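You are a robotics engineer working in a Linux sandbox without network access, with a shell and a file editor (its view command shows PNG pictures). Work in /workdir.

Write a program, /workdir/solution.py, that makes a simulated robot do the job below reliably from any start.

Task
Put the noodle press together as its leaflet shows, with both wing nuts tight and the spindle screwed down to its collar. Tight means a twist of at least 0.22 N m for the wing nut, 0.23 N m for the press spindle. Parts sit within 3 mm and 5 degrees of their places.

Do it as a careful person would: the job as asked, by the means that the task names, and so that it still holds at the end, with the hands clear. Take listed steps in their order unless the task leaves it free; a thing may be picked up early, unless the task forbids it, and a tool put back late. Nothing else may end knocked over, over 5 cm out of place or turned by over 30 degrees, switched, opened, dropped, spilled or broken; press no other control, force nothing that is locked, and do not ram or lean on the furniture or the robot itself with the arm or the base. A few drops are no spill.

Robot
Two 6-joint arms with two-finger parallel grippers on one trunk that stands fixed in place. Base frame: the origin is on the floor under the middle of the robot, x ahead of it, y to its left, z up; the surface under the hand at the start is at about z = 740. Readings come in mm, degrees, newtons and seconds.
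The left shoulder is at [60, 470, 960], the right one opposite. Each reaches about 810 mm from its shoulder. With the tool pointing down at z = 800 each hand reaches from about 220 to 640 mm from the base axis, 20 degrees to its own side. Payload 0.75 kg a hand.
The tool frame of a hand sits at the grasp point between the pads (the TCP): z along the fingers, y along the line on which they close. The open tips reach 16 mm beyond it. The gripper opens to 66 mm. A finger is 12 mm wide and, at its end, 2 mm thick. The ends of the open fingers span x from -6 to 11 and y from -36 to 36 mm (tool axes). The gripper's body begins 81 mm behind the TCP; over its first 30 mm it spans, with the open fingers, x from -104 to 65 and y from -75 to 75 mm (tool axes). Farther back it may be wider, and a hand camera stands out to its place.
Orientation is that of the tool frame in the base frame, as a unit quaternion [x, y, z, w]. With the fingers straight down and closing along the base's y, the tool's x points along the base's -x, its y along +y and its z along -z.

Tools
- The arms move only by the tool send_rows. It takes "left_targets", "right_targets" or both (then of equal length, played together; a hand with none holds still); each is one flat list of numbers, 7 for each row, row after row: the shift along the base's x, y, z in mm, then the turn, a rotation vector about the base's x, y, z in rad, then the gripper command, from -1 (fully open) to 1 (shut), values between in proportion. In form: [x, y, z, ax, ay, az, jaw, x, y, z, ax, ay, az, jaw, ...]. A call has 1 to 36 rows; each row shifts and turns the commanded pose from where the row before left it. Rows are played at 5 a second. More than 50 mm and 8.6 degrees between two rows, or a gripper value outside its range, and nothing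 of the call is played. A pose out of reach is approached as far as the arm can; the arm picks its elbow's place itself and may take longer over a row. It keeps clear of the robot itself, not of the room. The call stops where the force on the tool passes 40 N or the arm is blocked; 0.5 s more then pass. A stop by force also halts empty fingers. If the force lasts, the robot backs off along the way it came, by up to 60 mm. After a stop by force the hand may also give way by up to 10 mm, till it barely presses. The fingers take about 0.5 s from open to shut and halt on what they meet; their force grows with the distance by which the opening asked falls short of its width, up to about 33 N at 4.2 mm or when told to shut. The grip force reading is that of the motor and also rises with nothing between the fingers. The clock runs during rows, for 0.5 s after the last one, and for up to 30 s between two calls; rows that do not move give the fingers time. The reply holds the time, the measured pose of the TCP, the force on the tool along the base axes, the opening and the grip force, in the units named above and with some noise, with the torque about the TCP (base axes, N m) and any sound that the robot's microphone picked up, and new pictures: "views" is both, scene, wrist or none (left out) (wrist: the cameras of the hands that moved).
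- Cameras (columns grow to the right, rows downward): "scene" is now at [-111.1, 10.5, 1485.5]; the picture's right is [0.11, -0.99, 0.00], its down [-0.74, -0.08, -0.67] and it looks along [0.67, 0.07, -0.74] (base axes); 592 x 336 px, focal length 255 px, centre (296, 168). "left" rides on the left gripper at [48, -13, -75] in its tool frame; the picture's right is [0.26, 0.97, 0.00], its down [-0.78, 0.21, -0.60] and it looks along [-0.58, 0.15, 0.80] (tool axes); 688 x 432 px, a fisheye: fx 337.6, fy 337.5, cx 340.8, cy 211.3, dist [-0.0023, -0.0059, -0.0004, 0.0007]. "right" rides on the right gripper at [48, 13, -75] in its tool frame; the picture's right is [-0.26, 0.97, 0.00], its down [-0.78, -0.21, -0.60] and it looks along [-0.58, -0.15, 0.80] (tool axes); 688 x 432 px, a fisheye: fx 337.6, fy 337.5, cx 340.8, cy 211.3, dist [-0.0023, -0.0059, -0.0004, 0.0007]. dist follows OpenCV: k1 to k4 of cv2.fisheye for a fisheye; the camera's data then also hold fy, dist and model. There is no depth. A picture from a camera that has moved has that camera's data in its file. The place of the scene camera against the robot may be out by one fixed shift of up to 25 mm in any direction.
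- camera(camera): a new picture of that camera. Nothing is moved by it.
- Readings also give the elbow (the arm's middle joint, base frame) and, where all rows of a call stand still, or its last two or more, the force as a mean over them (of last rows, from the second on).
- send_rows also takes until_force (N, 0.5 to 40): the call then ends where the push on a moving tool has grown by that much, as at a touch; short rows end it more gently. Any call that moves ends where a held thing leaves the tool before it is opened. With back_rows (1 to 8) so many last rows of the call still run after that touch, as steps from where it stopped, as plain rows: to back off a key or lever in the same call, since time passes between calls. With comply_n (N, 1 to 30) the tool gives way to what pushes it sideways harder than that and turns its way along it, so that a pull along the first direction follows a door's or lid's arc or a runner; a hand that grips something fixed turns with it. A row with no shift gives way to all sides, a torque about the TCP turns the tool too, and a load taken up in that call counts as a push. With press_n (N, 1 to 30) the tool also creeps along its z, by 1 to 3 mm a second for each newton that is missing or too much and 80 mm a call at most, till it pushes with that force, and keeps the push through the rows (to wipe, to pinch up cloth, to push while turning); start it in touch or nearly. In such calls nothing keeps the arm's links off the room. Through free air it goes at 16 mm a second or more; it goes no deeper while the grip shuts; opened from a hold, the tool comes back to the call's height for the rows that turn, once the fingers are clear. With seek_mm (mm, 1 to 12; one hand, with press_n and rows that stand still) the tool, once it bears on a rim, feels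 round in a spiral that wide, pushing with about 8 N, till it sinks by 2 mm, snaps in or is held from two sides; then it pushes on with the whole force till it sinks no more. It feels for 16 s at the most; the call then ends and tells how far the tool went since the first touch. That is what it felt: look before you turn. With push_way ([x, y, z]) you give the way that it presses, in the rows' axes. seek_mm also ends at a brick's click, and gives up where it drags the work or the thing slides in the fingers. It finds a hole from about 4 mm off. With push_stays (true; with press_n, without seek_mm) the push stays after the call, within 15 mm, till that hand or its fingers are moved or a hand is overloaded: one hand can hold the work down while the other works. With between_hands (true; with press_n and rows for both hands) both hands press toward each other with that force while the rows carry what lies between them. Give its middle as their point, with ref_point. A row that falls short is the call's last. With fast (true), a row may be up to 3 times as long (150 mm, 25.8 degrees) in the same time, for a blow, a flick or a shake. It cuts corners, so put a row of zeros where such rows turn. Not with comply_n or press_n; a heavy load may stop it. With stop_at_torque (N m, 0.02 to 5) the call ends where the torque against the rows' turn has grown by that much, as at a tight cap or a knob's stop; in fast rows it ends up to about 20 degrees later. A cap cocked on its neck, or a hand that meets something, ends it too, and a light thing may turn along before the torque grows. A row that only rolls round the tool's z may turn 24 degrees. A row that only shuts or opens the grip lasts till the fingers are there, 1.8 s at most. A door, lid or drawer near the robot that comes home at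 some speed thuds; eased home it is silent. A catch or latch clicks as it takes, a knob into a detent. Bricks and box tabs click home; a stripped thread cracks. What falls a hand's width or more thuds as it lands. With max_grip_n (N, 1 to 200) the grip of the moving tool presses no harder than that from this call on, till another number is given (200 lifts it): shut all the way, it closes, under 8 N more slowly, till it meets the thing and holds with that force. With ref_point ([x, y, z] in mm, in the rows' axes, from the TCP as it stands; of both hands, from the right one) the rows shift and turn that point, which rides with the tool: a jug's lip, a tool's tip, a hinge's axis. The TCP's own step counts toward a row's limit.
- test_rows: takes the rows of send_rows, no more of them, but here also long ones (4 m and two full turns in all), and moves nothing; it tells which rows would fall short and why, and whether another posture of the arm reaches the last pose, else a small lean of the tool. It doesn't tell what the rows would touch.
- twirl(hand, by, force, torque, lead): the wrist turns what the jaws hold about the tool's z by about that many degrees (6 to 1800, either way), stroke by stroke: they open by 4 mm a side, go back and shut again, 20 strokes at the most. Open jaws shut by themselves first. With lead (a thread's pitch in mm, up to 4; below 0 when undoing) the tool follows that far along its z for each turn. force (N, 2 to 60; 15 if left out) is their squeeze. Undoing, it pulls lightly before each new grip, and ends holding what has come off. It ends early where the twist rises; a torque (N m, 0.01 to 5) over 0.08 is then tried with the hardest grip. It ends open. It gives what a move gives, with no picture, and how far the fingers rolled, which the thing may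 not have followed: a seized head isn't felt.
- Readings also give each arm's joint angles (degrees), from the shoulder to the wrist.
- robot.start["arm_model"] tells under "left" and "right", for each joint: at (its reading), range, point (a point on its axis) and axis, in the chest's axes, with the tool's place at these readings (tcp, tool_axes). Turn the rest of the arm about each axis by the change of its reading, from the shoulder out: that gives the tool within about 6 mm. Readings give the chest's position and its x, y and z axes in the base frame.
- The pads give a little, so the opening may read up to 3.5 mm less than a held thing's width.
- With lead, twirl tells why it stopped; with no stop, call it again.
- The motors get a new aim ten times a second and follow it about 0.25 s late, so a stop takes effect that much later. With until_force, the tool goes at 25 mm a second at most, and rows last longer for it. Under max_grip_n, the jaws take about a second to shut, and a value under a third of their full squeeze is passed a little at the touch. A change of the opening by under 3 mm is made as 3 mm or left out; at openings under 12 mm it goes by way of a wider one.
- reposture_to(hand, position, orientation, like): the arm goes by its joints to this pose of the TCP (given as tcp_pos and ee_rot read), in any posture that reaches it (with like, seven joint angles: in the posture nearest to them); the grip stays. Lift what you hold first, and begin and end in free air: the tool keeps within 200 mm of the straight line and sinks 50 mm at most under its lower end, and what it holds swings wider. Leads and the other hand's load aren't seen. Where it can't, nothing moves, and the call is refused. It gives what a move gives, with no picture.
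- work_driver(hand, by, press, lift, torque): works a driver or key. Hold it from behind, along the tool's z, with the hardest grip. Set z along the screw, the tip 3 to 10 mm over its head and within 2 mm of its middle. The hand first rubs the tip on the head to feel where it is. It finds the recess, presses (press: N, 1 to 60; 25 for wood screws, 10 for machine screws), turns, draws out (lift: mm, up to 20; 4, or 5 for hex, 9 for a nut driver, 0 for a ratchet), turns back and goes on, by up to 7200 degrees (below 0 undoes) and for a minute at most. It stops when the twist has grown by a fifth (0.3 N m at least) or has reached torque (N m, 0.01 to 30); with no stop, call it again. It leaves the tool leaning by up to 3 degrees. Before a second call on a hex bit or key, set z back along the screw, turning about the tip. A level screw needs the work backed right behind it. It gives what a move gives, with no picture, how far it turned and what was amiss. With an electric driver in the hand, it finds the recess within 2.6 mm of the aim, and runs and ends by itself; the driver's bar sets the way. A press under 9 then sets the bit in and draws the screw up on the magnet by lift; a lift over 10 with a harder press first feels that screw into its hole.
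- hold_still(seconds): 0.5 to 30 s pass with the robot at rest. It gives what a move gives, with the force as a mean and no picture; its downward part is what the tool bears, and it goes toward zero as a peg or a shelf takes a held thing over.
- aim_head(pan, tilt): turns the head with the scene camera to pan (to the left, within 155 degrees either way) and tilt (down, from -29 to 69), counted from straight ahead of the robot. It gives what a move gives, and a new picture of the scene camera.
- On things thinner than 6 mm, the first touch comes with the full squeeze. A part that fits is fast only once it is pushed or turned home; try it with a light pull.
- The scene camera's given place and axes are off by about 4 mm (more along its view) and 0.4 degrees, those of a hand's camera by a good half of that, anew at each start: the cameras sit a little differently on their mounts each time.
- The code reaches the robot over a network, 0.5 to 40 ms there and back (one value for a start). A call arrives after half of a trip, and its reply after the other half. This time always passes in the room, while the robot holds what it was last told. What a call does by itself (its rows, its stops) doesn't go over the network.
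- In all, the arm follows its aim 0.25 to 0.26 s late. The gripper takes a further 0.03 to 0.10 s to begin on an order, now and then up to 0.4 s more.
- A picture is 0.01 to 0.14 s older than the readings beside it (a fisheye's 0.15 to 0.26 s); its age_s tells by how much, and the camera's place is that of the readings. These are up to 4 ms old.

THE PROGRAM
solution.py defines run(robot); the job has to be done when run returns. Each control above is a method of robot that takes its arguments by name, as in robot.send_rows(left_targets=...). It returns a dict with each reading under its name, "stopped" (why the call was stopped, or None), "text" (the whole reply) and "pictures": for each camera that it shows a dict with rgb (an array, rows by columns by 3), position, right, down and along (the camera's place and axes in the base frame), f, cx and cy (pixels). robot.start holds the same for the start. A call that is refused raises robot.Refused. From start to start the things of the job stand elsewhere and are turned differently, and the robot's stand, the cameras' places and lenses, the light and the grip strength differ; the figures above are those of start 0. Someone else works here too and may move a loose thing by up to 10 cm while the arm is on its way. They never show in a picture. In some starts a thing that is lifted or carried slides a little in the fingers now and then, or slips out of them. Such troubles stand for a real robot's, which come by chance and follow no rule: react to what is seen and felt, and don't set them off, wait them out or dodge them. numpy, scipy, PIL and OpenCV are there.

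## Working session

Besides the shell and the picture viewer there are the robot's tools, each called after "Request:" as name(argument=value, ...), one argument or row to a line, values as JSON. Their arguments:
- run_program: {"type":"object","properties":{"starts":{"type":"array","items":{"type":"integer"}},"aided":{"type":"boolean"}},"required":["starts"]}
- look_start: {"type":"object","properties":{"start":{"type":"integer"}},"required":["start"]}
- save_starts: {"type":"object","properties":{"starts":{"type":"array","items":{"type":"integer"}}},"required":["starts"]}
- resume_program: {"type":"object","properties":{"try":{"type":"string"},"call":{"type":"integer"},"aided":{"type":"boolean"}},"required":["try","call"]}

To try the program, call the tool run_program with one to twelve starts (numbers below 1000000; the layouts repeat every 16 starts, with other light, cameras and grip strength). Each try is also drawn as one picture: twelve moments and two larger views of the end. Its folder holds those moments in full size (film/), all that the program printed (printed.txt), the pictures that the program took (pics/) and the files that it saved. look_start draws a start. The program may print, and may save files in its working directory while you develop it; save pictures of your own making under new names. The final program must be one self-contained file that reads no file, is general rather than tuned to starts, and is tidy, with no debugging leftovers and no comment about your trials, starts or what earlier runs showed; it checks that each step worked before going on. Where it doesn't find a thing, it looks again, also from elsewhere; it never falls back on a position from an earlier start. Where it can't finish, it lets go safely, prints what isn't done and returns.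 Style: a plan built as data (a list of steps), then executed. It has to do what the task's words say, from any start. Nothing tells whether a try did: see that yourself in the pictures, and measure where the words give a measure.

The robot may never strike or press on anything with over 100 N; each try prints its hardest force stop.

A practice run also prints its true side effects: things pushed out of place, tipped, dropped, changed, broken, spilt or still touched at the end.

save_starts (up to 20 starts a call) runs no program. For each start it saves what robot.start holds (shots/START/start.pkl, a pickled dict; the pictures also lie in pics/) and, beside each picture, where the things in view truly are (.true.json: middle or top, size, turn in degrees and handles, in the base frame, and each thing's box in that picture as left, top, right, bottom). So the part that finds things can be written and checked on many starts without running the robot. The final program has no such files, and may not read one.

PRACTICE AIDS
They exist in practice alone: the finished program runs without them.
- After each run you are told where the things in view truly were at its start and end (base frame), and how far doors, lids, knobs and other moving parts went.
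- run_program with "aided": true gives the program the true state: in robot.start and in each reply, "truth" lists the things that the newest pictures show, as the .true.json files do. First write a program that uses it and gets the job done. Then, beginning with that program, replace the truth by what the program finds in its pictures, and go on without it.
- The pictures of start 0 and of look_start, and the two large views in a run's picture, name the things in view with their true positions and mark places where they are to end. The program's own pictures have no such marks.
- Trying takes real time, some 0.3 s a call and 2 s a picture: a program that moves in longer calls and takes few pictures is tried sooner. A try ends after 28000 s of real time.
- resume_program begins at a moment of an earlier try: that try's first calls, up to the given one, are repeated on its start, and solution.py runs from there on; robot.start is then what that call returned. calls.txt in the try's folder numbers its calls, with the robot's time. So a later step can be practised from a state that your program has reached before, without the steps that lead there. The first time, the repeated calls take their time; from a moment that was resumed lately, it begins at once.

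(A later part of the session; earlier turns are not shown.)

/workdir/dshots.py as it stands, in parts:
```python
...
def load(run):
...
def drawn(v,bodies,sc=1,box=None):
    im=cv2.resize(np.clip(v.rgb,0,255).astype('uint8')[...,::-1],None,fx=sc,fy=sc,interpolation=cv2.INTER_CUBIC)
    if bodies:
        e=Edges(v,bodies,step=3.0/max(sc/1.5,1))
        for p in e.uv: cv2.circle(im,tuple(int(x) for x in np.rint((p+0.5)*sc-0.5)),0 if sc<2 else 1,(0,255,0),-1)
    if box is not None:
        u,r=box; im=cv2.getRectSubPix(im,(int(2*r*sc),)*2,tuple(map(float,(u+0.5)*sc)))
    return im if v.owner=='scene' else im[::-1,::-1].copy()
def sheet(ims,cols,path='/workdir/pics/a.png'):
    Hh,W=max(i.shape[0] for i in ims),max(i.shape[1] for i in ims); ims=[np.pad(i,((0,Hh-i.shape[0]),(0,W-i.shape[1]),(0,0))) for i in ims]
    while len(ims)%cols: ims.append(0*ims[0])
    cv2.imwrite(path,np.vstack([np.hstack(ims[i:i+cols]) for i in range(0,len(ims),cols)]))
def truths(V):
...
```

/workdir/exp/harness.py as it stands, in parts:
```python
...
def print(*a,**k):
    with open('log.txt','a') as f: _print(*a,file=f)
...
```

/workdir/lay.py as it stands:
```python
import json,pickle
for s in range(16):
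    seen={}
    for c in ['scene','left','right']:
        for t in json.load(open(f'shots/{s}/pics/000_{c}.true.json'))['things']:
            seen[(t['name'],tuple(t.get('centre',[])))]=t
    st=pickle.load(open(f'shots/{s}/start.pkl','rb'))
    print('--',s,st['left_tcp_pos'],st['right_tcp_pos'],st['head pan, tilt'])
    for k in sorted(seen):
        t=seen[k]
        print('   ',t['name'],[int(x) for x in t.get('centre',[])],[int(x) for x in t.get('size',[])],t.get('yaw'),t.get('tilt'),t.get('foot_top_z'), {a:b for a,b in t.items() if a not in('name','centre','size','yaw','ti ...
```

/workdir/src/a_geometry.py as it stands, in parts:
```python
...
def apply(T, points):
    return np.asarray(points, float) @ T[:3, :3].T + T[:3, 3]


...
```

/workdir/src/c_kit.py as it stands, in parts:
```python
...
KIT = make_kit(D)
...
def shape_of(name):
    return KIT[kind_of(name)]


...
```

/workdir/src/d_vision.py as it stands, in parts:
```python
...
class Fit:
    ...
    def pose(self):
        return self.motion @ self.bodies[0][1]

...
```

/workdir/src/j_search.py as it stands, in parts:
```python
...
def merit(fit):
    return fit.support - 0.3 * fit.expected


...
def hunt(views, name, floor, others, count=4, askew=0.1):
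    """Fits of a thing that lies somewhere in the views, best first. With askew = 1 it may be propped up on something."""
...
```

```bash
cd /workdir && cat exp/harness.py; cat exp/e23.py; cat exp/e20.py
```

```text
# ---- development harness
import pickle, time, os, traceback
_print=print
def print(*a,**k):
    with open('log.txt','a') as f: _print(*a,file=f)
def say(*a): print(*a); _print(*a)
np.set_printoptions(precision=2, suppress=True, linewidth=200)
NAMES={'press base':'base','noodle press board':'board','drying stand':'stand','press spindle':'spindle','spacer sleeve':'sleeve','cradle plate':'cradle','cross bar':'bar','noodle die':'die','press barrel':'barrel','piston':'piston','wing nut':'nut'}
def truth_things(things):
    out={}; multi={'sleeve':[],'nut':[]}
    for t in things:
        n=NAMES.get(t['name'])
        if not n: continue
        yaw=t['yaw']+90*(n in('base','board','stand','cradle','bar','spindle')); h=t['size'][2]
        T=pose(t['centre'],rot(Z,yaw)@rot(X,t['tilt']))@pose((0,0,-h/2 if n!='board' else 6))
        if t['tilt']==0 and n!='board': T[2,3]=t['foot_top_z'][0]
        if n in multi: multi[n].append(T)
        else: out[n]=(KIT[n],T)
    for n,L in multi.items():
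        for side,T in zip(('left','right'),sorted(L,key=lambda T:-T[1,3])): out[n+' '+side]=(KIT[n],T)
    return out
DEV=dict(n=0,log=[])
_call=Rig.call
def call(self,name,**a):
    r=_call(self,name,**a); DEV['n']+=1
    DEV['log'].append((DEV['n'],name,a,{k:(v if k!='pictures' else {c:{x:y for x,y in p.items() if x!='rgb'} for c,p in v.items()}) for k,v in r.items()}))
    if r['stopped'] or 'out of reach' in r['text']: print(' #%d'%DEV['n'],name,'STOPPED',r['stopped'],[l for l in r['text'].split('\n') if 'reach' in l])
    snd=[l for l in r['text'].split('\n') if 'sound' in l or 'heard' in l]
    if snd: print(' #%d'%DEV['n'],snd)
    return r
Rig.call=call
def overlay(rig,view,tag=''):
    im=cv2.resize(np.clip(view.rgb,0,255).astype('uint8')[...,::-1],None,fx=2,fy=2,interpolation=cv2.INTER_CUBIC)
    e=Edges(view,rig.bodies())
    if len(e):
        off,q=e.match(1.5)
        for p,o,qq in zip(e.uv,off,q): cv2.circle(im,tuple(int(x) for x in np.rint((p+0.5)*2-0.5)),1,(0,255,0) if qq*np.exp(-o*o/2)>0.3 else (255,0,255),-1)
    cv2.imwrite('ov%03d%s.jpg'%(DEV['n'],tag),im if view.owner=='scene' else im[::-1,::-1],[1,88])
def fs(f): return 'none' if f is None else '%.2f/%.0f z%.1f'%(f.share,f.support,np.linalg.norm(f.z))
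def ps(T,ref=None):
    if ref is not None: T=inv(ref)@T
    return '%s %s'%(T[:3,3].round(1),np.degrees(rotvec(T)).round(1))
def truth_of(rig,name):
    return [(t['centre'],t['yaw'],t['tilt']) for t in rig.reply.get('truth',[]) if NAMES.get(t['name'])==kind_of(name)]
_look=Rig.look
def look(self,camera,*names):
    v=_look(self,camera,*names); s=' #%d look %s'%(DEV['n'],camera)
    for n,f in v.tried.items():
        s+=' | %s %s%s'%(n,fs(f),'' if v.found[n] else ' NO')
        if n not in('base','board'): s+=' mid %s %s'%(apply(self.where(n),shape_of(n).centre).round(1),near_truth(self,n))
    print(s); overlay(self,v); return v
Rig.look=look
def near_truth(rig,n):
    c=apply(rig.where(n),shape_of(n).centre); L=sorted(truth_of(rig,n),key=lambda t:np.linalg.norm(c-t[0]))
    return 'T%s y%.0f t%.0f'%(np.array(L[0][0]).astype(int),L[0][1],L[0][2]) if L else ''
_settle=Rig.settle
def settle(self,hand,goal,within=1.2,tries=5,back=Z):
    errs=[]
    for _ in range(tries+1):
        d=difference(goal,self.tool(hand)); errs.append('%.1f|%.0f'%(np.linalg.norm(d[:3]-(d[:3]@back)*back),-d[:3]@back))
        if _==tries: ok=False; break
        ok=_settle(self,hand,goal,within,1,back)
        if ok: break
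    print('    settle',' '.join(errs)); return ok
Rig.settle=settle
def checkpoint(rig,tag,**extra):
    st={k:v for k,v in rig.__dict__.items() if k not in('robot','reply','keep_out','arms','belief')}
    pickle.dump(dict(st=st,arms={h:{k:v for k,v in a.__dict__.items() if k!='lens'} for h,a in rig.arms.items()},belief=rig.belief.__dict__,n=DEV['n'],extra=extra),open('cp_%s.pkl'%tag,'wb'))
    print('CHECKPOINT',tag,'call',DEV['n'])
def restore(robot,path):
    c=pickle.load(open('/workdir/runs/'+path,'rb')); now=robot.start; robot.start=pickle.load(open('/workdir/shots/%d/start.pkl'%(int(path.split('start')[1].split('/')[0])%16),'rb')); rig=Rig(robot); robot.start=rig.reply=now; rig.__dict__.update(c['st'])
    for h,d in c['arms'].items(): rig.arms[h].__dict__.update(d)
    for h,a in rig.arms.items():
        q=read_joints(h,robot.start)
        if np.abs(q-a.q).max()>0.02: a.q=a.aim=q; print('resynced',h)
    rig.belief.__dict__.update(c['belief']); DEV['n']=c['n']; rig.keep_out=keep_out_zones(rig.where('board'))
    return rig,c['extra']
def fill(rig,things):
    base=things['base'][1]; things['stand']=(None,base@pose((70,-255,0))); things['board']=(None,base); rig.keep_out=keep_out_zones(base)
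    for n,(_,T) in things.items(): rig.belief.put(n,None,T,spread_of(0.01,0.001) if n in('base','board') else spread_of((1,1,0.4),(0.3,0.3,1)))
def truth_rig(robot):
    rig=Rig(robot); fill(rig,truth_things(robot.start['truth']))
    for h in HANDS:
        v=rig.picture(h,robot.start); g=rig.gauge(v); print(h,'gauge',fs(g),fs(rig.see(v,'base')),fs(rig.see(v,'board'))); overlay(rig,v,h)
    return rig
def run(robot):
    t=time.time()
    try: main(robot)
    except Exception: print(traceback.format_exc()); say(traceback.format_exc()[-250:])
    pickle.dump(DEV['log'],open('log.pkl','wb')); say('real time %.0f s, calls %d'%(time.time()-t,DEV['n']))
def tell(p):
    G=p.grasp['tool']; a,b=p.start@G,p.end@G; pt=apply(G,PAD)
    return '%s %s %.1f%s pt%s w%.0f take %.0f/%.0f put %.0f/%.0f'%(p.name,p.hand[0],p.cost,' fall%.0f'%p.fall if p.fall is not None else ' VIA%s'%p.end[:3,3].round().astype(int),pt.round().astype(int),p.grasp['width'],angle_between(a[:3,2],-Z),yaw_of(-a[:3,2]),angle_between(b[:3,2],-Z),yaw_of(-b[:3,2]))
def trace(cls,name,after):
    f=getattr(cls,name)
    def g(self,*a,**k):
        r=f(self,*a,**k); print('   ',name,after(self,r,*a,**k)); return r
    setattr(cls,name,g)
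trace(Fitting,'enter',lambda s,r,feeling:'%s feel=%s off %s'%(r,feeling,ps(s.offset())))
trace(Fitting,'lower',lambda s,r:ps(s.offset()))
trace(Fitting,'line_up',lambda s,r:'%s doubt %.2f'%(ps(s.offset()),s.doubt()[0]))
def short(s):
    print(s); SHORT.append(s)
SHORT=[]
def assemble(rig,names):
    for name in names:
        for hop in range(3):
            t=time.time(); c0=rig.reply['clock']; plan=plan_carry(rig,name,rig.where('base')@pose(SEATS[name]),free_spots(rig,name)); print('PLAN',tell(plan),'%.0fs'%(time.time()-t))
            take(rig,plan); print('    width',rig.arms[plan.hand].width)
            if plan.fall is None: set_down(rig,plan); rig.look(plan.hand,'board',name); continue
            Fitting(rig,plan).run(); v=rig.look(plan.hand,name); print('DONE',name,'%.0f s sim %.0f real'%(rig.reply['clock']-c0,time.time()-t)); break
        checkpoint(rig,name.replace(' ','_'))

SHOTS=[]
def keep(rig,view,tag):
    SHOTS.append(dict(tag=tag,owner=view.owner,picture=view.raw,pose=view.pose,truth=rig.reply.get('truth'),arms={h:(rig.belief.links(h,a.q),a.width) for h,a in rig.arms.items()}))
    pickle.dump(SHOTS,open('shots.pkl','wb'))
_vinit=View.__init__
def vinit(self,picture): _vinit(self,picture); self.raw=picture
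View.__init__=vinit
def tr(rig):
    h=[h for h in HANDS if rig.arms[h].held]
    if not h: return ''
    n=rig.arms[h[0]].held
    return '%s %s F%s'%(ps(rig.where(n),rig.where('base')),near_truth(rig,n),np.round(rig.reply[h[0]+'_contact_force']))
_lower=Fitting.lower
def lower(self):
    g,s=Rig.glide,Rig.stir
    def glide(r,h,goal,*a,**k):
        x=g(r,h,goal,*a,**k); print('      glide to %.0f'%((inv(r.where('base'))@goal@r.grip(h))[2,3]),tr(r)); return x
    def stir(r,h,*a,**k):
        s(r,h,*a,**k); print('      stir',a,tr(r))
    Rig.glide,Rig.stir=glide,stir
    try: return _lower(self)
    finally: Rig.glide,Rig.stir=g,s
Fitting.lower=lower
def state(W):
    rig,h=W.rig,W.hand; arm=rig.arms[h]
    tq=np.array(rig.reply[h+'_wrist_torque'])@rig.tool(h)[:3,2]
    return 'roll %.1f lag %s tq %.2f w%.0f tool %s F%s %s'%(np.degrees(arm.q[5]),np.degrees(arm.aim-arm.q).round(1),tq,arm.width,(rig.tool(h)[:3,3]-W.tool(arm.q[5])[:3,3]).round(1),np.round(rig.reply[h+'_contact_force']),near_truth(rig,W.name))
def main(robot):
    rig,ex=restore(robot,'030_start9/cp_sp_free.pkl')
    for h,R in pickle.load(open('/workdir/runs/030_start9/true_rot.pkl','rb')).items(): rig.arms[h].asked[:3,:3]=R
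    rig.belief.put('spindle','base',pose((0,0,163),rot(Z,134)),spread_of((0.5,0.5,1),(1,1,4)))
    for name,fast,most in (('nut right',8,0.9),('nut left',8,2.5)):
        W=Wrench(rig,name); h=W.hand; arm=rig.arms[h]; print(name,h,'tilt',angle_between(W.lean[:,2],-Z))
        r0=W.across(); arm.opening=W.clear; go(rig,h,W.tool(r0,W.lift+25),[W.tool(r,0) for r in np.linspace(-2.2,2.2,7)]); rig.look(h,name)
        r0=W.across(); rig.settle(h,W.tool(r0,W.lift+3),1.5,3); rig.glide(h,W.tool(r0),3); arm.relax(); print(state(W))
        for k in range(14):
            arm.opening=W.pins; rig.play(h,[],still=2)
            if k<fast: ok=W.roll(W.END,8.4,stop_at_torque=0.2)
            else: ok=W.roll(W.END,3,stop_at_torque=0.12)
            print(k,ok,state(W))
            if not ok: break
            arm.opening=W.clear; rig.play(h,[],still=1)
            W.roll(W.END-W.BACK,8.4); 
            rig.belief.anchors[name]=(*rig.belief.anchors[name][:2],shifted(rig.belief.anchors[name][2],-0.62*Z)); print('     back',state(W))
            if abs((rig.tool(h)-W.tool(arm.q[5]))[2,3])>2:
                arm.aim=arm.q; rig.glide(h,W.tool(arm.q[5]),3); arm.relax(); print('     fixed',state(W))
        checkpoint(rig,'seated_'+name.replace(' ','_'))
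        for k in range(0 if ok else 30):
            W.roll(arm.aim[5]+np.radians(1),1.5); print('  ',state(W))
            if -np.array(rig.reply[h+'_wrist_torque'])@rig.tool(h)[:3,2]>most: break
        W.roll(arm.q[5]-np.radians(15),4); arm.opening=W.clear; rig.play(h,[],still=1); rig.glide(h,shifted(rig.tool(h),50*Z),10); print('off',state(W))
        rig.belief.loosen(name,'pose',spread_of((0,0,1.5),(0,0,40))); rig.look(h,name)
        checkpoint(rig,'tight_'+name.replace(' ','_'))
        for k in range(6):
            q=rest_posture(h)+np.radians([[10,-10,20,0,5,-20][k],[10,20,0,15,25,5][k],[-10,-20,0,-20,-30,-5][k],[0,30,-30,20,-20,0][k],0,[0,100,-100,140,-140,50][k]]); rig.travel(h,q)
def survey(rig):
    for h in HANDS: park(rig,h)
    v=rig.look('scene','board'); keep(rig,v,'scene')
    B=rig.where('base')
    for h,p in (('left',(-20,310)),('left',(-70,100)),('right',(-20,-260)),('right',(60,-60))):
        if h=='right': park(rig,'left')
        v=look_from(rig,h,vantage(rig,h,apply(B,(*p,0)),80,330),'board'); keep(rig,v,'survey')
    for n in ('nut right','nut left','die','piston','barrel'):
        c=apply(rig.where(n),shape_of(n).centre); h='left' if c[1]>0 else 'right'; park(rig,other(h)); across=None
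        if n in('die','piston','barrel') and abs(rig.where(n)[2,2])>0.99: continue
        for k in range(2):
            v=look_from(rig,h,vantage(rig,h,c,60,150,across,[n]),'board'); keep(rig,v,n); across=c-v.pose[:3,3]
    checkpoint(rig,'surveyed')
def main(robot):
    rig=truth_rig(robot); survey(rig)
    assemble(rig,['cradle','sleeve left','sleeve right','bar'])
```

```bash
cd /workdir && cat dshots.py tdet.py dev.py; ls runs | tr '\n' ' '; python3 lay.py | cut -c1-330
```

```text
import pickle,glob,time
exec(''.join(open(f).read() for f in sorted(glob.glob('/workdir/src/*.py'))))
np.set_printoptions(precision=1,suppress=True,linewidth=200)
H=open('/workdir/exp/harness.py').read(); exec(H[H.index('NAMES='):H.index('DEV=')])
def load(run):
    out=[]
    for s in pickle.load(open('/workdir/runs/%s/shots.pkl'%run,'rb')):
        v=View(s['picture']); v.pose=s['pose']; v.owner=s['owner']; v.tag=s['tag']; v.truth=s['truth']; v.blockers=[]
        for h,((fore,tool),w) in s['arms'].items():
            upper=pose(shoulder(h),align(Z,fore[:3,3]-shoulder(h)))
            v.blockers+=[(sh,T,2.5) for sh,T in hand_bodies(tool,w)+[(LINK,fore),(LINK,upper)] if h!=v.owner or sh in FINGERS.values()]
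        out.append(v)
    return out
def drawn(v,bodies,sc=1,box=None):
    im=cv2.resize(np.clip(v.rgb,0,255).astype('uint8')[...,::-1],None,fx=sc,fy=sc,interpolation=cv2.INTER_CUBIC)
    if bodies:
        e=Edges(v,bodies,step=3.0/max(sc/1.5,1))
        for p in e.uv: cv2.circle(im,tuple(int(x) for x in np.rint((p+0.5)*sc-0.5)),0 if sc<2 else 1,(0,255,0),-1)
    if box is not None:
        u,r=box; im=cv2.getRectSubPix(im,(int(2*r*sc),)*2,tuple(map(float,(u+0.5)*sc)))
    return im if v.owner=='scene' else im[::-1,::-1].copy()
def sheet(ims,cols,path='/workdir/pics/a.png'):
    Hh,W=max(i.shape[0] for i in ims),max(i.shape[1] for i in ims); ims=[np.pad(i,((0,Hh-i.shape[0]),(0,W-i.shape[1]),(0,0))) for i in ims]
    while len(ims)%cols: ims.append(0*ims[0])
    cv2.imwrite(path,np.vstack([np.hstack(ims[i:i+cols]) for i in range(0,len(ims),cols)]))
def truths(V):
    tt={}; nuts=[]
    for v in V:
        tt.update({k:x for k,x in truth_things(v.truth).items() if not k.startswith('nut')})
        for t in v.truth:
            if t['name']=='wing nut':
                nuts=[n for n in nuts if np.linalg.norm(np.array(t['centre'])-n['centre'])>15]+[t]
    B=tt['base'][1]
    def floor(p):
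        q=np.abs(apply(inv(B),p)); return np.where((q[:,0]<170)&(q[:,1]<370),752.,np.where((q[:,0]<230)&(q[:,1]<480),740.,np.nan))
    return tt,nuts,B,floor
import json
def run_views(run):
    """(call, view with the read pose, reply) for each picture of a run"""
    L=pickle.load(open('/workdir/runs/%s/log.pkl'%run,'rb')); files=[f for f in sorted(glob.glob('/workdir/runs/%s/pics/*.png'%run)) if '/000_' not in f]; metas=[json.load(open(f[:-3]+'json')) for f in files]; out=[]
    for n,nm,a,r in L:
        for h,p in r.get('pictures',{}).items():
            k=min(range(len(files)),key=lambda k:np.abs(np.array(metas[k]['position'])-p['position']).sum())
            v=View(dict(p,rgb=cv2.imread(files[k])[...,::-1])); v.owner=h; v.truth=r.get('truth',[])
            v.blockers=[(sh,T,4) for sh,T in hand_bodies(pose(r[h+'_tcp_pos'],Rotation.from_quat(r[h+'_ee_rot']).as_matrix()),r[h+'_gripper_width'])[1:]] if h!='scene' else []
            out.append((n,v,r))
    return out
import sys
exec(open('/workdir/dshots.py').read())
for st in sys.argv[2:]:
    V=load('028_start'+st); tt={}
    for v in V: tt.update({k:x for k,x in truth_things(v.truth).items() if not k.startswith('nut')})
    nuts=[]
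    for v in V:
        for t in v.truth:
            if t['name']=='wing nut' and all(np.linalg.norm(np.array(t['centre'])-n)>15 for n in nuts): nuts.append(np.array(t['centre']))
    B=tt['base'][1]; V=V[:5]
    def floor(p):
        q=np.abs(apply(inv(B),p)); return np.where((q[:,0]<170)&(q[:,1]<370),752.,np.where((q[:,0]<230)&(q[:,1]<480),740.,np.nan))
    others=[(KIT['base'],B)]
    for name in sys.argv[1].split(','):
        t=time.time(); R=hunt(V,name,floor,others); sh=shape_of(name)
        truths=nuts if name=='nut' else [apply(tt[name][1],sh.centre)] if name!='stand' else [apply(B@pose((70,-255,0)),sh.centre)]
        d=[min(np.linalg.norm(apply(T,sh.centre)-c) for c in truths) for _,_,T in R]
        bad=[(round(m),round(s,2),apply(T,sh.centre).astype(int).tolist()) for (m,s,T),x in zip(R,d) if x>20][:1]
        print(st,name,'%.0fs'%(time.time()-t),'best %.0f %.2f d=%.1f'%(R[0][0],R[0][1],d[0]) if R else None,'hits',sum(x<8 for x in d),'false',bad,flush=True)
        if R: others.append((sh,R[0][2]))
        if name=='stand': others+=[tt[k] for k in tt if k.startswith(('sleeve','spindle'))]
# dev helpers: load all src modules into one namespace
import glob,pickle,json,sys,os,time
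def load(upto='zz'):
    g={}
    for f in sorted(glob.glob('/workdir/src/*.py')):
        if os.path.basename(f)[:len(upto)]<=upto: exec(compile(open(f).read(),f,'exec'),g)
    g['np'].set_printoptions(precision=2,suppress=True,linewidth=180)
    return g
002_start1 003_start8 004_start8 005_start8 006_start8 007_start0 007_start3 007_start8 008_start9 009_start9 010_start9 011_start9 012_start3 012_start9 013_start3 014_start3 015_start3 016_start3 017_start3 018_start2 019_start2 020_start10 021_start10 022_start10 023_start10 024_start10 025_start10 026_start4 027_start3 027_start4 027_start8 028_start10 028_start11 028_start13 028_start14 028_start15 028_start3 028_start7 028_start9 029_start9 030_start9 031_start9 032_start9 -- 0 [381.9, 338.3, 1033.4] [340.0, -92.1, 1008.2] [6.2, 47.9]
    cradle plate [319, 354, 759] [176, 62, 14] -107.0 0 [752.0, 766.0] 
    cross bar [432, 290, 760] [176, 32, 16] -90.0 0 [752.0, 768.0] 
    drying stand [527, -215, 775] [150, 70, 46] -90.0 0 [752.0, 798.0] 
    noodle die [558, 207, 764] [58, 58, 24] 111.0 0 [752.0, 776.0] 
    noodle press board [457, 40, 746] [740, 340, 12] -90.0 0 [740.0, 752.0] 
    piston [487, 434, 769] [41, 41, 58] 5.0 0 [740.0, 798.0] 
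    press barrel [493, 360, 789] [49, 49, 75] -16.0 0 [752.0, 827.0] 
    press base [457, 40, 857] [210, 120, 210] -90.0 0 [752.0, 962.0] 
    press spindle [527, -265, 803] [68, 22, 82] 0.0 0 [762.0, 844.0] 
    spacer sleeve [527, -207, 807] [21, 22, 90] -90.0 0 [762.0, 852.0] 
    spacer sleeve [527, -157, 807] [21, 22, 90] -90.0 0 [762.0, 852.0] 
    staff t-shirt [624, 573, 784] [] None None None 
    wing nut [341, -124, 761] [40, 18, 22] 100.0 90 [752.0, 770.0] 
-- 1 [327.7, 443.1, 1032.7] [285.8, 17.2, 970.8] [16.3, 47.2]
    cradle plate [242, 340, 759] [176, 62, 14] -90.0 0 [752.0, 766.0] 
    cross bar [332, 340, 760] [176, 32, 16] -90.0 0 [752.0, 768.0] 
    drying stand [427, -165, 775] [150, 70, 46] -90.0 0 [752.0, 798.0] 
    noodle die [419, 301, 764] [58, 58, 24] 91.0 0 [752.0, 776.0] 
    noodle press board [357, 90, 746] [740, 340, 12] -90.0 0 [740.0, 752.0] 
    noodle press leaflet [653, 194, 873] [420, 193, 265] -88.0 0 [740.0, 1005.0] 
    piston [467, 412, 781] [41, 41, 58] 126.0 0 [752.0, 810.0] 
    press barrel [331, 516, 765] [49, 49, 75] -6.0 90 [734.0, 795.0] 
    press base [357, 90, 857] [210, 120, 210] -90.0 0 [752.0, 962.0] 
    press spindle [427, -215, 803] [68, 22, 82] 0.0 0 [762.0, 844.0] 
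    spacer sleeve [427, -157, 807] [21, 22, 90] -90.0 0 [762.0, 852.0] 
    spacer sleeve [427, -107, 807] [21, 22, 90] -90.0 0 [762.0, 852.0] 
    staff t-shirt [524, 623, 784] [] None None None 
    wing nut [240, -21, 761] [40, 18, 22] 90.0 90 [752.0, 770.0] 
    wing nut [329, -55, 761] [40, 18, 22] 121.0 90 [752.0, 770.0] 
-- 2 [429.9, 363.0, 1032.6] [346.4, -58.5, 1029.5] [5.5, 53.6]
    cradle plate [342, 290, 759] [176, 62, 14] -90.0 0 [752.0, 766.0] 
    cross bar [432, 290, 760] [176, 32, 16] -90.0 0 [752.0, 768.0] 
    drying stand [527, -215, 775] [150, 70, 46] -90.0 0 [752.0, 798.0] 
    noodle die [578, 184, 764] [58, 58, 24] 144.0 0 [752.0, 776.0] 
    noodle press board [457, 40, 746] [740, 340, 12] -90.0 0 [740.0, 752.0] 
    piston [512, 365, 781] [41, 41, 58] -90.0 0 [752.0, 810.0] 
    press barrel [572, 295, 789] [49, 49, 75] -90.0 0 [752.0, 827.0] 
    press base [457, 40, 857] [210, 120, 210] -90.0 0 [752.0, 962.0] 
    press spindle [527, -265, 803] [68, 22, 82] 0.0 0 [762.0, 844.0] 
    spacer sleeve [527, -207, 807] [21, 22, 90] -90.0 0 [762.0, 852.0] 
    spacer sleeve [527, -157, 807] [21, 22, 90] -90.0 0 [762.0, 852.0] 
    staff t-shirt [624, 572, 784] [] None None None 
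    wing nut [292, -44, 760] [40, 18, 22] 84.0 90 [745.0, 776.0] 
    wing nut [589, -24, 760] [40, 18, 22] -71.0 90 [745.0, 776.0] 
-- 3 [370.6, 192.5, 1009.8] [336.5, -103.1, 1024.9] [-5.0, 57.6]
    cradle plate [276, 287, 759] [176, 62, 14] -110.0 0 [752.0, 766.0] 
    cross bar [375, 318, 760] [176, 32, 16] 86.0 0 [752.0, 768.0] 
    drying stand [477, -265, 775] [150, 70, 46] -90.0 0 [752.0, 798.0] 
    noodle die [256, -68, 764] [58, 58, 24] 1.0 0 [752.0, 776.0] 
    noodle press board [407, -10, 746] [740, 340, 12] -90.0 0 [740.0, 752.0] 
    noodle press leaflet [722, -21, 873] [420, 193, 265] -91.0 0 [740.0, 1005.0] 
    piston [438, 337, 781] [41, 41, 58] 103.0 0 [752.0, 810.0] 
    press barrel [443, 227, 789] [49, 49, 75] -15.0 0 [752.0, 827.0] 
    press base [407, -10, 857] [210, 120, 210] -90.0 0 [752.0, 962.0] 
    press spindle [477, -315, 803] [68, 22, 82] 0.0 0 [762.0, 844.0] 
    spacer sleeve [477, -257, 807] [21, 22, 90] -90.0 0 [762.0, 852.0] 
    spacer sleeve [477, -207, 807] [21, 22, 90] -90.0 0 [762.0, 852.0] 
    wing nut [221, 31, 748] [40, 18, 22] -109.0 124 [734.0, 761.0] 
    wing nut [394, -243, 761] [40, 18, 22] -118.0 90 [752.0, 770.0] 
-- 4 [429.9, 300.4, 1044.5] [346.4, -59.7, 995.7] [15.4, 47.5]
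    cradle plate [276, 380, 759] [176, 62, 14] -109.0 0 [752.0, 766.0] 
    cross bar [476, 264, 760] [176, 32, 16] 158.0 0 [752.0, 768.0] 
    drying stand [477, -215, 775] [150, 70, 46] -90.0 0 [752.0, 798.0] 
    noodle die [281, 26, 764] [58, 58, 24] -25.0 0 [752.0, 776.0] 
    noodle press board [407, 40, 746] [740, 340, 12] -90.0 0 [740.0, 752.0] 
    noodle press leaflet [709, 22, 873] [420, 193, 265] -95.0 0 [740.0, 1005.0] 
    piston [524, 381, 781] [41, 41, 58] 132.0 0 [752.0, 810.0] 
    press barrel [433, 449, 777] [49, 49, 75] -57.0 0 [740.0, 815.0] 
    press base [407, 40, 857] [210, 120, 210] -90.0 0 [752.0, 962.0] 
    press spindle [477, -265, 803] [68, 22, 82] 0.0 0 [762.0, 844.0] 
    spacer sleeve [477, -207, 807] [21, 22, 90] -90.0 0 [762.0, 852.0] 
    spacer sleeve [477, -157, 807] [21, 22, 90] -90.0 0 [762.0, 852.0] 
    staff t-shirt [574, 572, 784] [] None None None 
    wing nut [258, -283, 761] [40, 18, 22] -121.0 90 [752.0, 770.0] 
    wing nut [389, -183, 761] [40, 18, 22] 15.0 90 [752.0, 770.0] 
-- 5 [277.5, 81.2, 1052.1] [311.5, -166.9, 1079.7] [-7.3, 44.9]
    cradle plate [292, 140, 759] [176, 62, 14] -90.0 0 [752.0, 766.0] 
    cross bar [362, 159, 760] [176, 32, 16] -95.0 0 [752.0, 768.0] 
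    drying stand [477, -365, 775] [150, 70, 46] -90.0 0 [752.0, 798.0] 
    noodle die [467, 70, 764] [58, 58, 24] -90.0 0 [752.0, 776.0] 
    noodle press board [407, -110, 746] [740, 340, 12] -90.0 0 [740.0, 752.0] 
    piston [430, 303, 769] [41, 41, 58] -20.0 0 [740.0, 798.0] 
    press barrel [526, 224, 789] [49, 49, 75] 179.0 0 [752.0, 827.0] 
    press base [407, -110, 857] [210, 120, 210] -90.0 0 [752.0, 962.0] 
    press spindle [477, -415, 803] [68, 22, 82] 0.0 0 [762.0, 844.0] 
    spacer sleeve [477, -357, 807] [21, 22, 90] -90.0 0 [762.0, 852.0] 
    spacer sleeve [477, -307, 807] [21, 22, 90] -90.0 0 [762.0, 852.0] 
    wing nut [228, -178, 750] [40, 18, 22] 0.0 90 [734.0, 767.0] 
    wing nut [374, -344, 761] [40, 18, 22] -167.0 90 [752.0, 770.0] 
-- 6 [322.7, 146.0, 1059.7] [415.8, -770.4, 963.3] [-0.4, 52.8]
    cradle plate [392, 190, 759] [176, 62, 14] -90.0 0 [752.0, 766.0] 
    cross bar [482, 190, 760] [176, 32, 16] -90.0 0 [752.0, 768.0] 
    noodle die [638, 237, 764] [58, 58, 24] 146.0 0 [752.0, 776.0] 
    noodle press board [507, -60, 746] [740, 340, 12] -90.0 0 [740.0, 752.0] 
    piston [562, 265, 781] [41, 41, 58] -90.0 0 [752.0, 810.0] 
    press barrel [524, 344, 777] [49, 49, 75] 110.0 0 [740.0, 815.0] 
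    press base [507, -60, 857] [210, 120, 210] -90.0 0 [752.0, 962.0] 
    press spindle [577, -365, 803] [68, 22, 82] 0.0 0 [762.0, 844.0] 
    spacer sleeve [577, -307, 807] [21, 22, 90] -90.0 0 [762.0, 852.0] 
    spacer sleeve [577, -257, 807] [21, 22, 90] -90.0 0 [762.0, 852.0] 
    wing nut [648, -251, 761] [40, 18, 22] 172.0 90 [752.0, 770.0] 
-- 7 [357.5, 216.0, 995.9] [417.9, -764.0, 993.1] [-10.5, 41.1]
    cradle plate [392, 240, 759] [176, 62, 14] -90.0 0 [752.0, 766.0] 
    cross bar [477, 216, 760] [176, 32, 16] 82.0 0 [752.0, 768.0] 
    noodle die [584, 144, 764] [58, 58, 24] 167.0 0 [752.0, 776.0] 
    noodle press board [507, -10, 746] [740, 340, 12] -90.0 0 [740.0, 752.0] 
    piston [548, 274, 781] [41, 41, 58] -177.0 0 [752.0, 810.0] 
    press barrel [617, 234, 789] [49, 49, 75] -153.0 0 [752.0, 827.0] 
    press base [507, -10, 857] [210, 120, 210] -90.0 0 [752.0, 962.0] 
    press spindle [577, -315, 803] [68, 22, 82] 0.0 0 [762.0, 844.0] 
    spacer sleeve [577, -257, 807] [21, 22, 90] -90.0 0 [762.0, 852.0] 
    spacer sleeve [577, -207, 807] [21, 22, 90] -90.0 0 [762.0, 852.0] 
    wing nut [478, -284, 761] [40, 18, 22] 25.0 90 [752.0, 770.0] 
    wing nut [666, -108, 761] [40, 18, 22] 85.0 90 [752.0, 770.0] 
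-- 8 [393.9, 136.8, 972.3] [371.5, -189.2, 1010.8] [0.9, 62.7]
    cradle plate [292, 140, 759] [176, 62, 14] -90.0 0 [752.0, 766.0] 
    cross bar [382, 140, 760] [176, 32, 16] -90.0 0 [752.0, 768.0] 
    drying stand [477, -365, 775] [150, 70, 46] -90.0 0 [752.0, 798.0] 
    noodle die [537, 38, 764] [58, 58, 24] -10.0 0 [752.0, 776.0] 
    noodle press board [407, -110, 746] [740, 340, 12] -90.0 0 [740.0, 752.0] 
    noodle press leaflet [707, -94, 873] [420, 193, 265] -90.0 0 [740.0, 1005.0] 
    piston [477, 240, 781] [41, 41, 58] -105.0 0 [752.0, 810.0] 
    press barrel [484, 134, 789] [49, 49, 75] 24.0 0 [752.0, 827.0] 
    press base [407, -110, 857] [210, 120, 210] -90.0 0 [752.0, 962.0] 
    press spindle [477, -415, 803] [68, 22, 82] 0.0 0 [762.0, 844.0] 
    spacer sleeve [477, -357, 807] [21, 22, 90] -90.0 0 [762.0, 852.0] 
    spacer sleeve [477, -307, 807] [21, 22, 90] -90.0 0 [762.0, 852.0] 
    staff t-shirt [574, 422, 784] [] None None None 
    wing nut [412, -310, 761] [40, 18, 22] -55.0 90 [752.0, 770.0] 
    wing nut [504, -188, 761] [40, 18, 22] -52.0 90 [752.0, 770.0] 
-- 9 [260.4, 128.1, 1089.2] [325.9, -135.3, 993.9] [9.9, 56.4]
    cradle plate [342, 190, 759] [176, 62, 14] -90.0 0 [752.0, 766.0] 
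    cross bar [432, 190, 760] [176, 32, 16] -90.0 0 [752.0, 768.0] 
    drying stand [527, -315, 775] [150, 70, 46] -90.0 0 [752.0, 798.0] 
    noodle die [572, -161, 764] [58, 58, 24] -166.0 0 [752.0, 776.0] 
    noodle press board [457, -60, 746] [740, 340, 12] -90.0 0 [740.0, 752.0] 
    piston [495, 200, 781] [41, 41, 58] 9.0 0 [752.0, 810.0] 
    press barrel [572, 195, 789] [49, 49, 75] -90.0 0 [752.0, 827.0] 
    press base [457, -60, 857] [210, 120, 210] -90.0 0 [752.0, 962.0] 
    press spindle [527, -365, 803] [68, 22, 82] 0.0 0 [762.0, 844.0] 
    spacer sleeve [527, -307, 807] [21, 22, 90] -90.0 0 [762.0, 852.0] 
    spacer sleeve [527, -257, 807] [21, 22, 90] -90.0 0 [762.0, 852.0] 
    wing nut [298, 60, 761] [40, 18, 22] -7.0 90 [752.0, 770.0] 
    wing nut [363, -236, 761] [40, 18, 22] 85.0 90 [752.0, 770.0] 
-- 10 [264.1, 118.9, 1067.0] [329.2, -713.2, 1050.5] [5.0, 52.3]
    cradle plate [390, 265, 759] [176, 62, 14] -91.0 0 [752.0, 766.0] 
    cross bar [482, 190, 760] [176, 32, 16] -90.0 0 [752.0, 768.0] 
    noodle die [633, 8, 764] [58, 58, 24] 62.0 0 [752.0, 776.0] 
    noodle press board [507, -60, 746] [740, 340, 12] -90.0 0 [740.0, 752.0] 
    piston [507, 336, 769] [41, 41, 58] 10.0 0 [740.0, 798.0] 
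    press barrel [622, 195, 789] [49, 49, 75] -90.0 0 [752.0, 827.0] 
    press base [507, -60, 857] [210, 120, 210] -90.0 0 [752.0, 962.0] 
    press spindle [577, -365, 803] [68, 22, 82] 0.0 0 [762.0, 844.0] 
    spacer sleeve [577, -307, 807] [21, 22, 90] -90.0 0 [762.0, 852.0] 
    spacer sleeve [577, -257, 807] [21, 22, 90] -90.0 0 [762.0, 852.0] 
    wing nut [374, -289, 761] [40, 18, 22] 121.0 90 [752.0, 770.0] 
    wing nut [419, -137, 761] [40, 18, 22] -76.0 90 [752.0, 770.0] 
-- 11 [395.9, 348.7, 1074.8] [350.6, -4.7, 970.7] [0.9, 60.6]
    cradle plate [323, 373, 759] [176, 62, 14] 95.0 0 [752.0, 766.0] 
    cross bar [432, 340, 760] [176, 32, 16] -90.0 0 [752.0, 768.0] 
    drying stand [527, -165, 775] [150, 70, 46] -90.0 0 [752.0, 798.0] 
    noodle die [304, 92, 764] [58, 58, 24] -161.0 0 [752.0, 776.0] 
    noodle press board [457, 90, 746] [740, 340, 12] -90.0 0 [740.0, 752.0] 
    noodle press leaflet [757, 39, 873] [420, 193, 265] -86.0 0 [740.0, 1005.0] 
    piston [397, 515, 760] [41, 41, 58] -176.0 91 [734.0, 786.0] 
    press barrel [568, 408, 789] [49, 49, 75] -42.0 0 [752.0, 827.0] 
    press base [457, 90, 857] [210, 120, 210] -90.0 0 [752.0, 962.0] 
    press spindle [527, -215, 803] [68, 22, 82] 0.0 0 [762.0, 844.0] 
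    spacer sleeve [527, -157, 807] [21, 22, 90] -90.0 0 [762.0, 852.0] 
    spacer sleeve [527, -107, 807] [21, 22, 90] -90.0 0 [762.0, 852.0] 
    wing nut [281, -47, 750] [40, 18, 22] 60.0 79 [732.0, 768.0] 
    wing nut [427, -45, 761] [40, 18, 22] 176.0 90 [752.0, 770.0] 
-- 12 [335.2, 249.8, 1092.9] [344.8, -68.8, 1032.5] [6.5, 54.0]
    cradle plate [292, 240, 759] [176, 62, 14] -90.0 0 [752.0, 766.0] 
    cross bar [477, 291, 760] [176, 32, 16] -1.0 0 [752.0, 768.0] 
    drying stand [477, -265, 775] [150, 70, 46] -90.0 0 [752.0, 798.0] 
    noodle die [539, 111, 764] [58, 58, 24] -5.0 0 [752.0, 776.0] 
    noodle press board [407, -10, 746] [740, 340, 12] -90.0 0 [740.0, 752.0] 
    noodle press leaflet [732, -23, 873] [420, 193, 265] -87.0 0 [740.0, 1005.0] 
    piston [437, 424, 760] [41, 41, 58] -4.0 90 [733.0, 788.0] 
    press barrel [452, 218, 789] [49, 49, 75] 53.0 0 [752.0, 827.0] 
    press base [407, -10, 857] [210, 120, 210] -90.0 0 [752.0, 962.0] 
    press spindle [477, -315, 803] [68, 22, 82] 0.0 0 [762.0, 844.0] 
    spacer sleeve [477, -257, 807] [21, 22, 90] -90.0 0 [762.0, 852.0] 
    spacer sleeve [477, -207, 807] [21, 22, 90] -90.0 0 [762.0, 852.0] 
    wing nut [313, -94, 761] [40, 18, 22] -64.0 90 [752.0, 770.0] 
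    wing nut [364, -188, 761] [40, 18, 22] -166.0 90 [752.0, 770.0] 
-- 13 [318.8, 334.0, 1010.6] [391.6, -615.2, 965.4] [-4.1, 57.1]
    cradle plate [392, 340, 759] [176, 62, 14] -90.0 0 [752.0, 766.0] 
    cross bar [482, 340, 760] [176, 32, 16] -90.0 0 [752.0, 768.0] 
    noodle die [617, 261, 764] [58, 58, 24] -11.0 0 [752.0, 776.0] 
    noodle press board [507, 90, 746] [740, 340, 12] -90.0 0 [740.0, 752.0] 
    piston [509, 497, 769] [41, 41, 58] 48.0 0 [740.0, 798.0] 
    press barrel [583, 398, 789] [49, 49, 75] 29.0 0 [752.0, 827.0] 
    press base [507, 90, 857] [210, 120, 210] -90.0 0 [752.0, 962.0] 
    press spindle [577, -215, 803] [68, 22, 82] 0.0 0 [762.0, 844.0] 
    spacer sleeve [577, -157, 807] [21, 22, 90] -90.0 0 [762.0, 852.0] 
    spacer sleeve [577, -107, 807] [21, 22, 90] -90.0 0 [762.0, 852.0] 
    wing nut [348, -55, 761] [40, 18, 22] -55.0 90 [752.0, 770.0] 
-- 14 [344.6, 236.5, 1068.0] [346.3, -57.6, 971.4] [16.9, 41.9]
    cradle plate [385, 322, 759] [176, 62, 14] -85.0 0 [752.0, 766.0] 
    cross bar [554, 266, 760] [176, 32, 16] 81.0 0 [752.0, 768.0] 
    drying stand [577, -265, 775] [150, 70, 46] -90.0 0 [752.0, 798.0] 
    noodle die [326, 77, 760] [58, 58, 24] -17.0 25 [734.0, 786.0] 
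    noodle press board [507, -10, 746] [740, 340, 12] -90.0 0 [740.0, 752.0] 
    piston [622, 334, 781] [41, 41, 58] 162.0 0 [752.0, 810.0] 
    press barrel [531, 398, 777] [49, 49, 75] -179.0 0 [740.0, 815.0] 
    press base [507, -10, 857] [210, 120, 210] -90.0 0 [752.0, 962.0] 
    press spindle [577, -315, 803] [68, 22, 82] 0.0 0 [762.0, 844.0] 
    spacer sleeve [577, -257, 807] [21, 22, 90] -90.0 0 [762.0, 852.0] 
    spacer sleeve [577, -207, 807] [21, 22, 90] -90.0 0 [762.0, 852.0] 
    wing nut [399, -45, 761] [40, 18, 22] -86.0 90 [752.0, 770.0] 
    wing nut [460, -389, 750] [40, 18, 22] 97.0 88 [733.0, 767.0] 
-- 15 [344.5, 314.1, 1007.7] [350.4, -7.0, 970.9] [3.6, 55.2]
    cradle plate [292, 339, 759] [176, 62, 14] -99.0 0 [752.0, 766.0] 
    cross bar [382, 290, 760] [176, 32, 16] -90.0 0 [752.0, 768.0] 
    drying stand [477, -215, 775] [150, 70, 46] -90.0 0 [752.0, 798.0] 
    noodle die [241, 171, 764] [58, 58, 24] -30.0 0 [752.0, 776.0] 
    noodle press board [407, 40, 746] [740, 340, 12] -90.0 0 [740.0, 752.0] 
    noodle press leaflet [730, 10, 873] [420, 193, 265] -101.0 0 [740.0, 1005.0] 
    piston [472, 369, 781] [41, 41, 58] -135.0 0 [752.0, 810.0] 
    press barrel [491, 299, 789] [49, 49, 75] -90.0 0 [752.0, 827.0] 
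    press base [407, 40, 857] [210, 120, 210] -90.0 0 [752.0, 962.0] 
    press spindle [477, -265, 803] [68, 22, 82] 0.0 0 [762.0, 844.0] 
    spacer sleeve [477, -207, 807] [21, 22, 90] -90.0 0 [762.0, 852.0] 
    spacer sleeve [477, -157, 807] [21, 22, 90] -90.0 0 [762.0, 852.0] 
    staff t-shirt [574, 572, 784] [] None None None 
    wing nut [224, -36, 749] [40, 18, 22] 63.0 86 [733.0, 766.0] 
    wing nut [282, 85, 761] [40, 18, 22] 101.0 90 [752.0, 770.0] 
```

```bash
cd /workdir && cat > tdet.py <<'EOF'
import sys
exec(open('/workdir/dshots.py').read())
for st in sys.argv[2:]:
    V=load('028_start'+st); tt,nuts,B,floor=truths(V); V=V[:5]
    others=[(KIT['base'],B)]
    for name in sys.argv[1].split(','):
        t=time.time(); R=hunt(V,name,floor,others); sh=shape_of(name)
        tr=[n['centre'] for n in nuts] if name=='nut' else [apply(tt[name][1],sh.centre)] if name!='stand' else [apply(B@pose((70,-255,0)),sh.centre)]
        d=[min(np.linalg.norm(apply(f.pose,sh.centre)-c) for c in tr) for f in R]
        bad=[(round(merit(f)),round(f.share,2),apply(f.pose,sh.centre).astype(int).tolist()) for f,x in zip(R,d) if x>20][:1]
        print(st,name,'%.0fs'%(time.time()-t),'best %.0f %.2f d=%.1f'%(merit(R[0]),R[0].share,d[0]) if R else None,'hits',sum(x<8 for x in d),'false',bad,flush=True)
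        if R: others.append((sh,R[0].pose))
        if name=='stand': others+=[tt[k] for k in tt if k.startswith(('sleeve','spindle'))]
EOF
export OMP_NUM_THREADS=1 OPENBLAS_NUM_THREADS=1
(python3 tdet.py stand,bar,cradle,die,barrel,piston,nut,nut 10 7 9 13 > d1.txt 2>&1 &) ; (python3 tdet.py stand,bar,cradle,die,barrel,piston,nut,nut 3 11 15 14 > d2.txt 2>&1 &)
rm -f pics/a.png; python3 - <<'EOF'
exec(open('/workdir/dshots.py').read())
V=load('028_start11')
sheet([drawn(v,[]) for v in V[:5]]+[drawn(v,[]) for v in V if v.tag=='piston'][:1],2)
EOF
```

```text
(no output)
```

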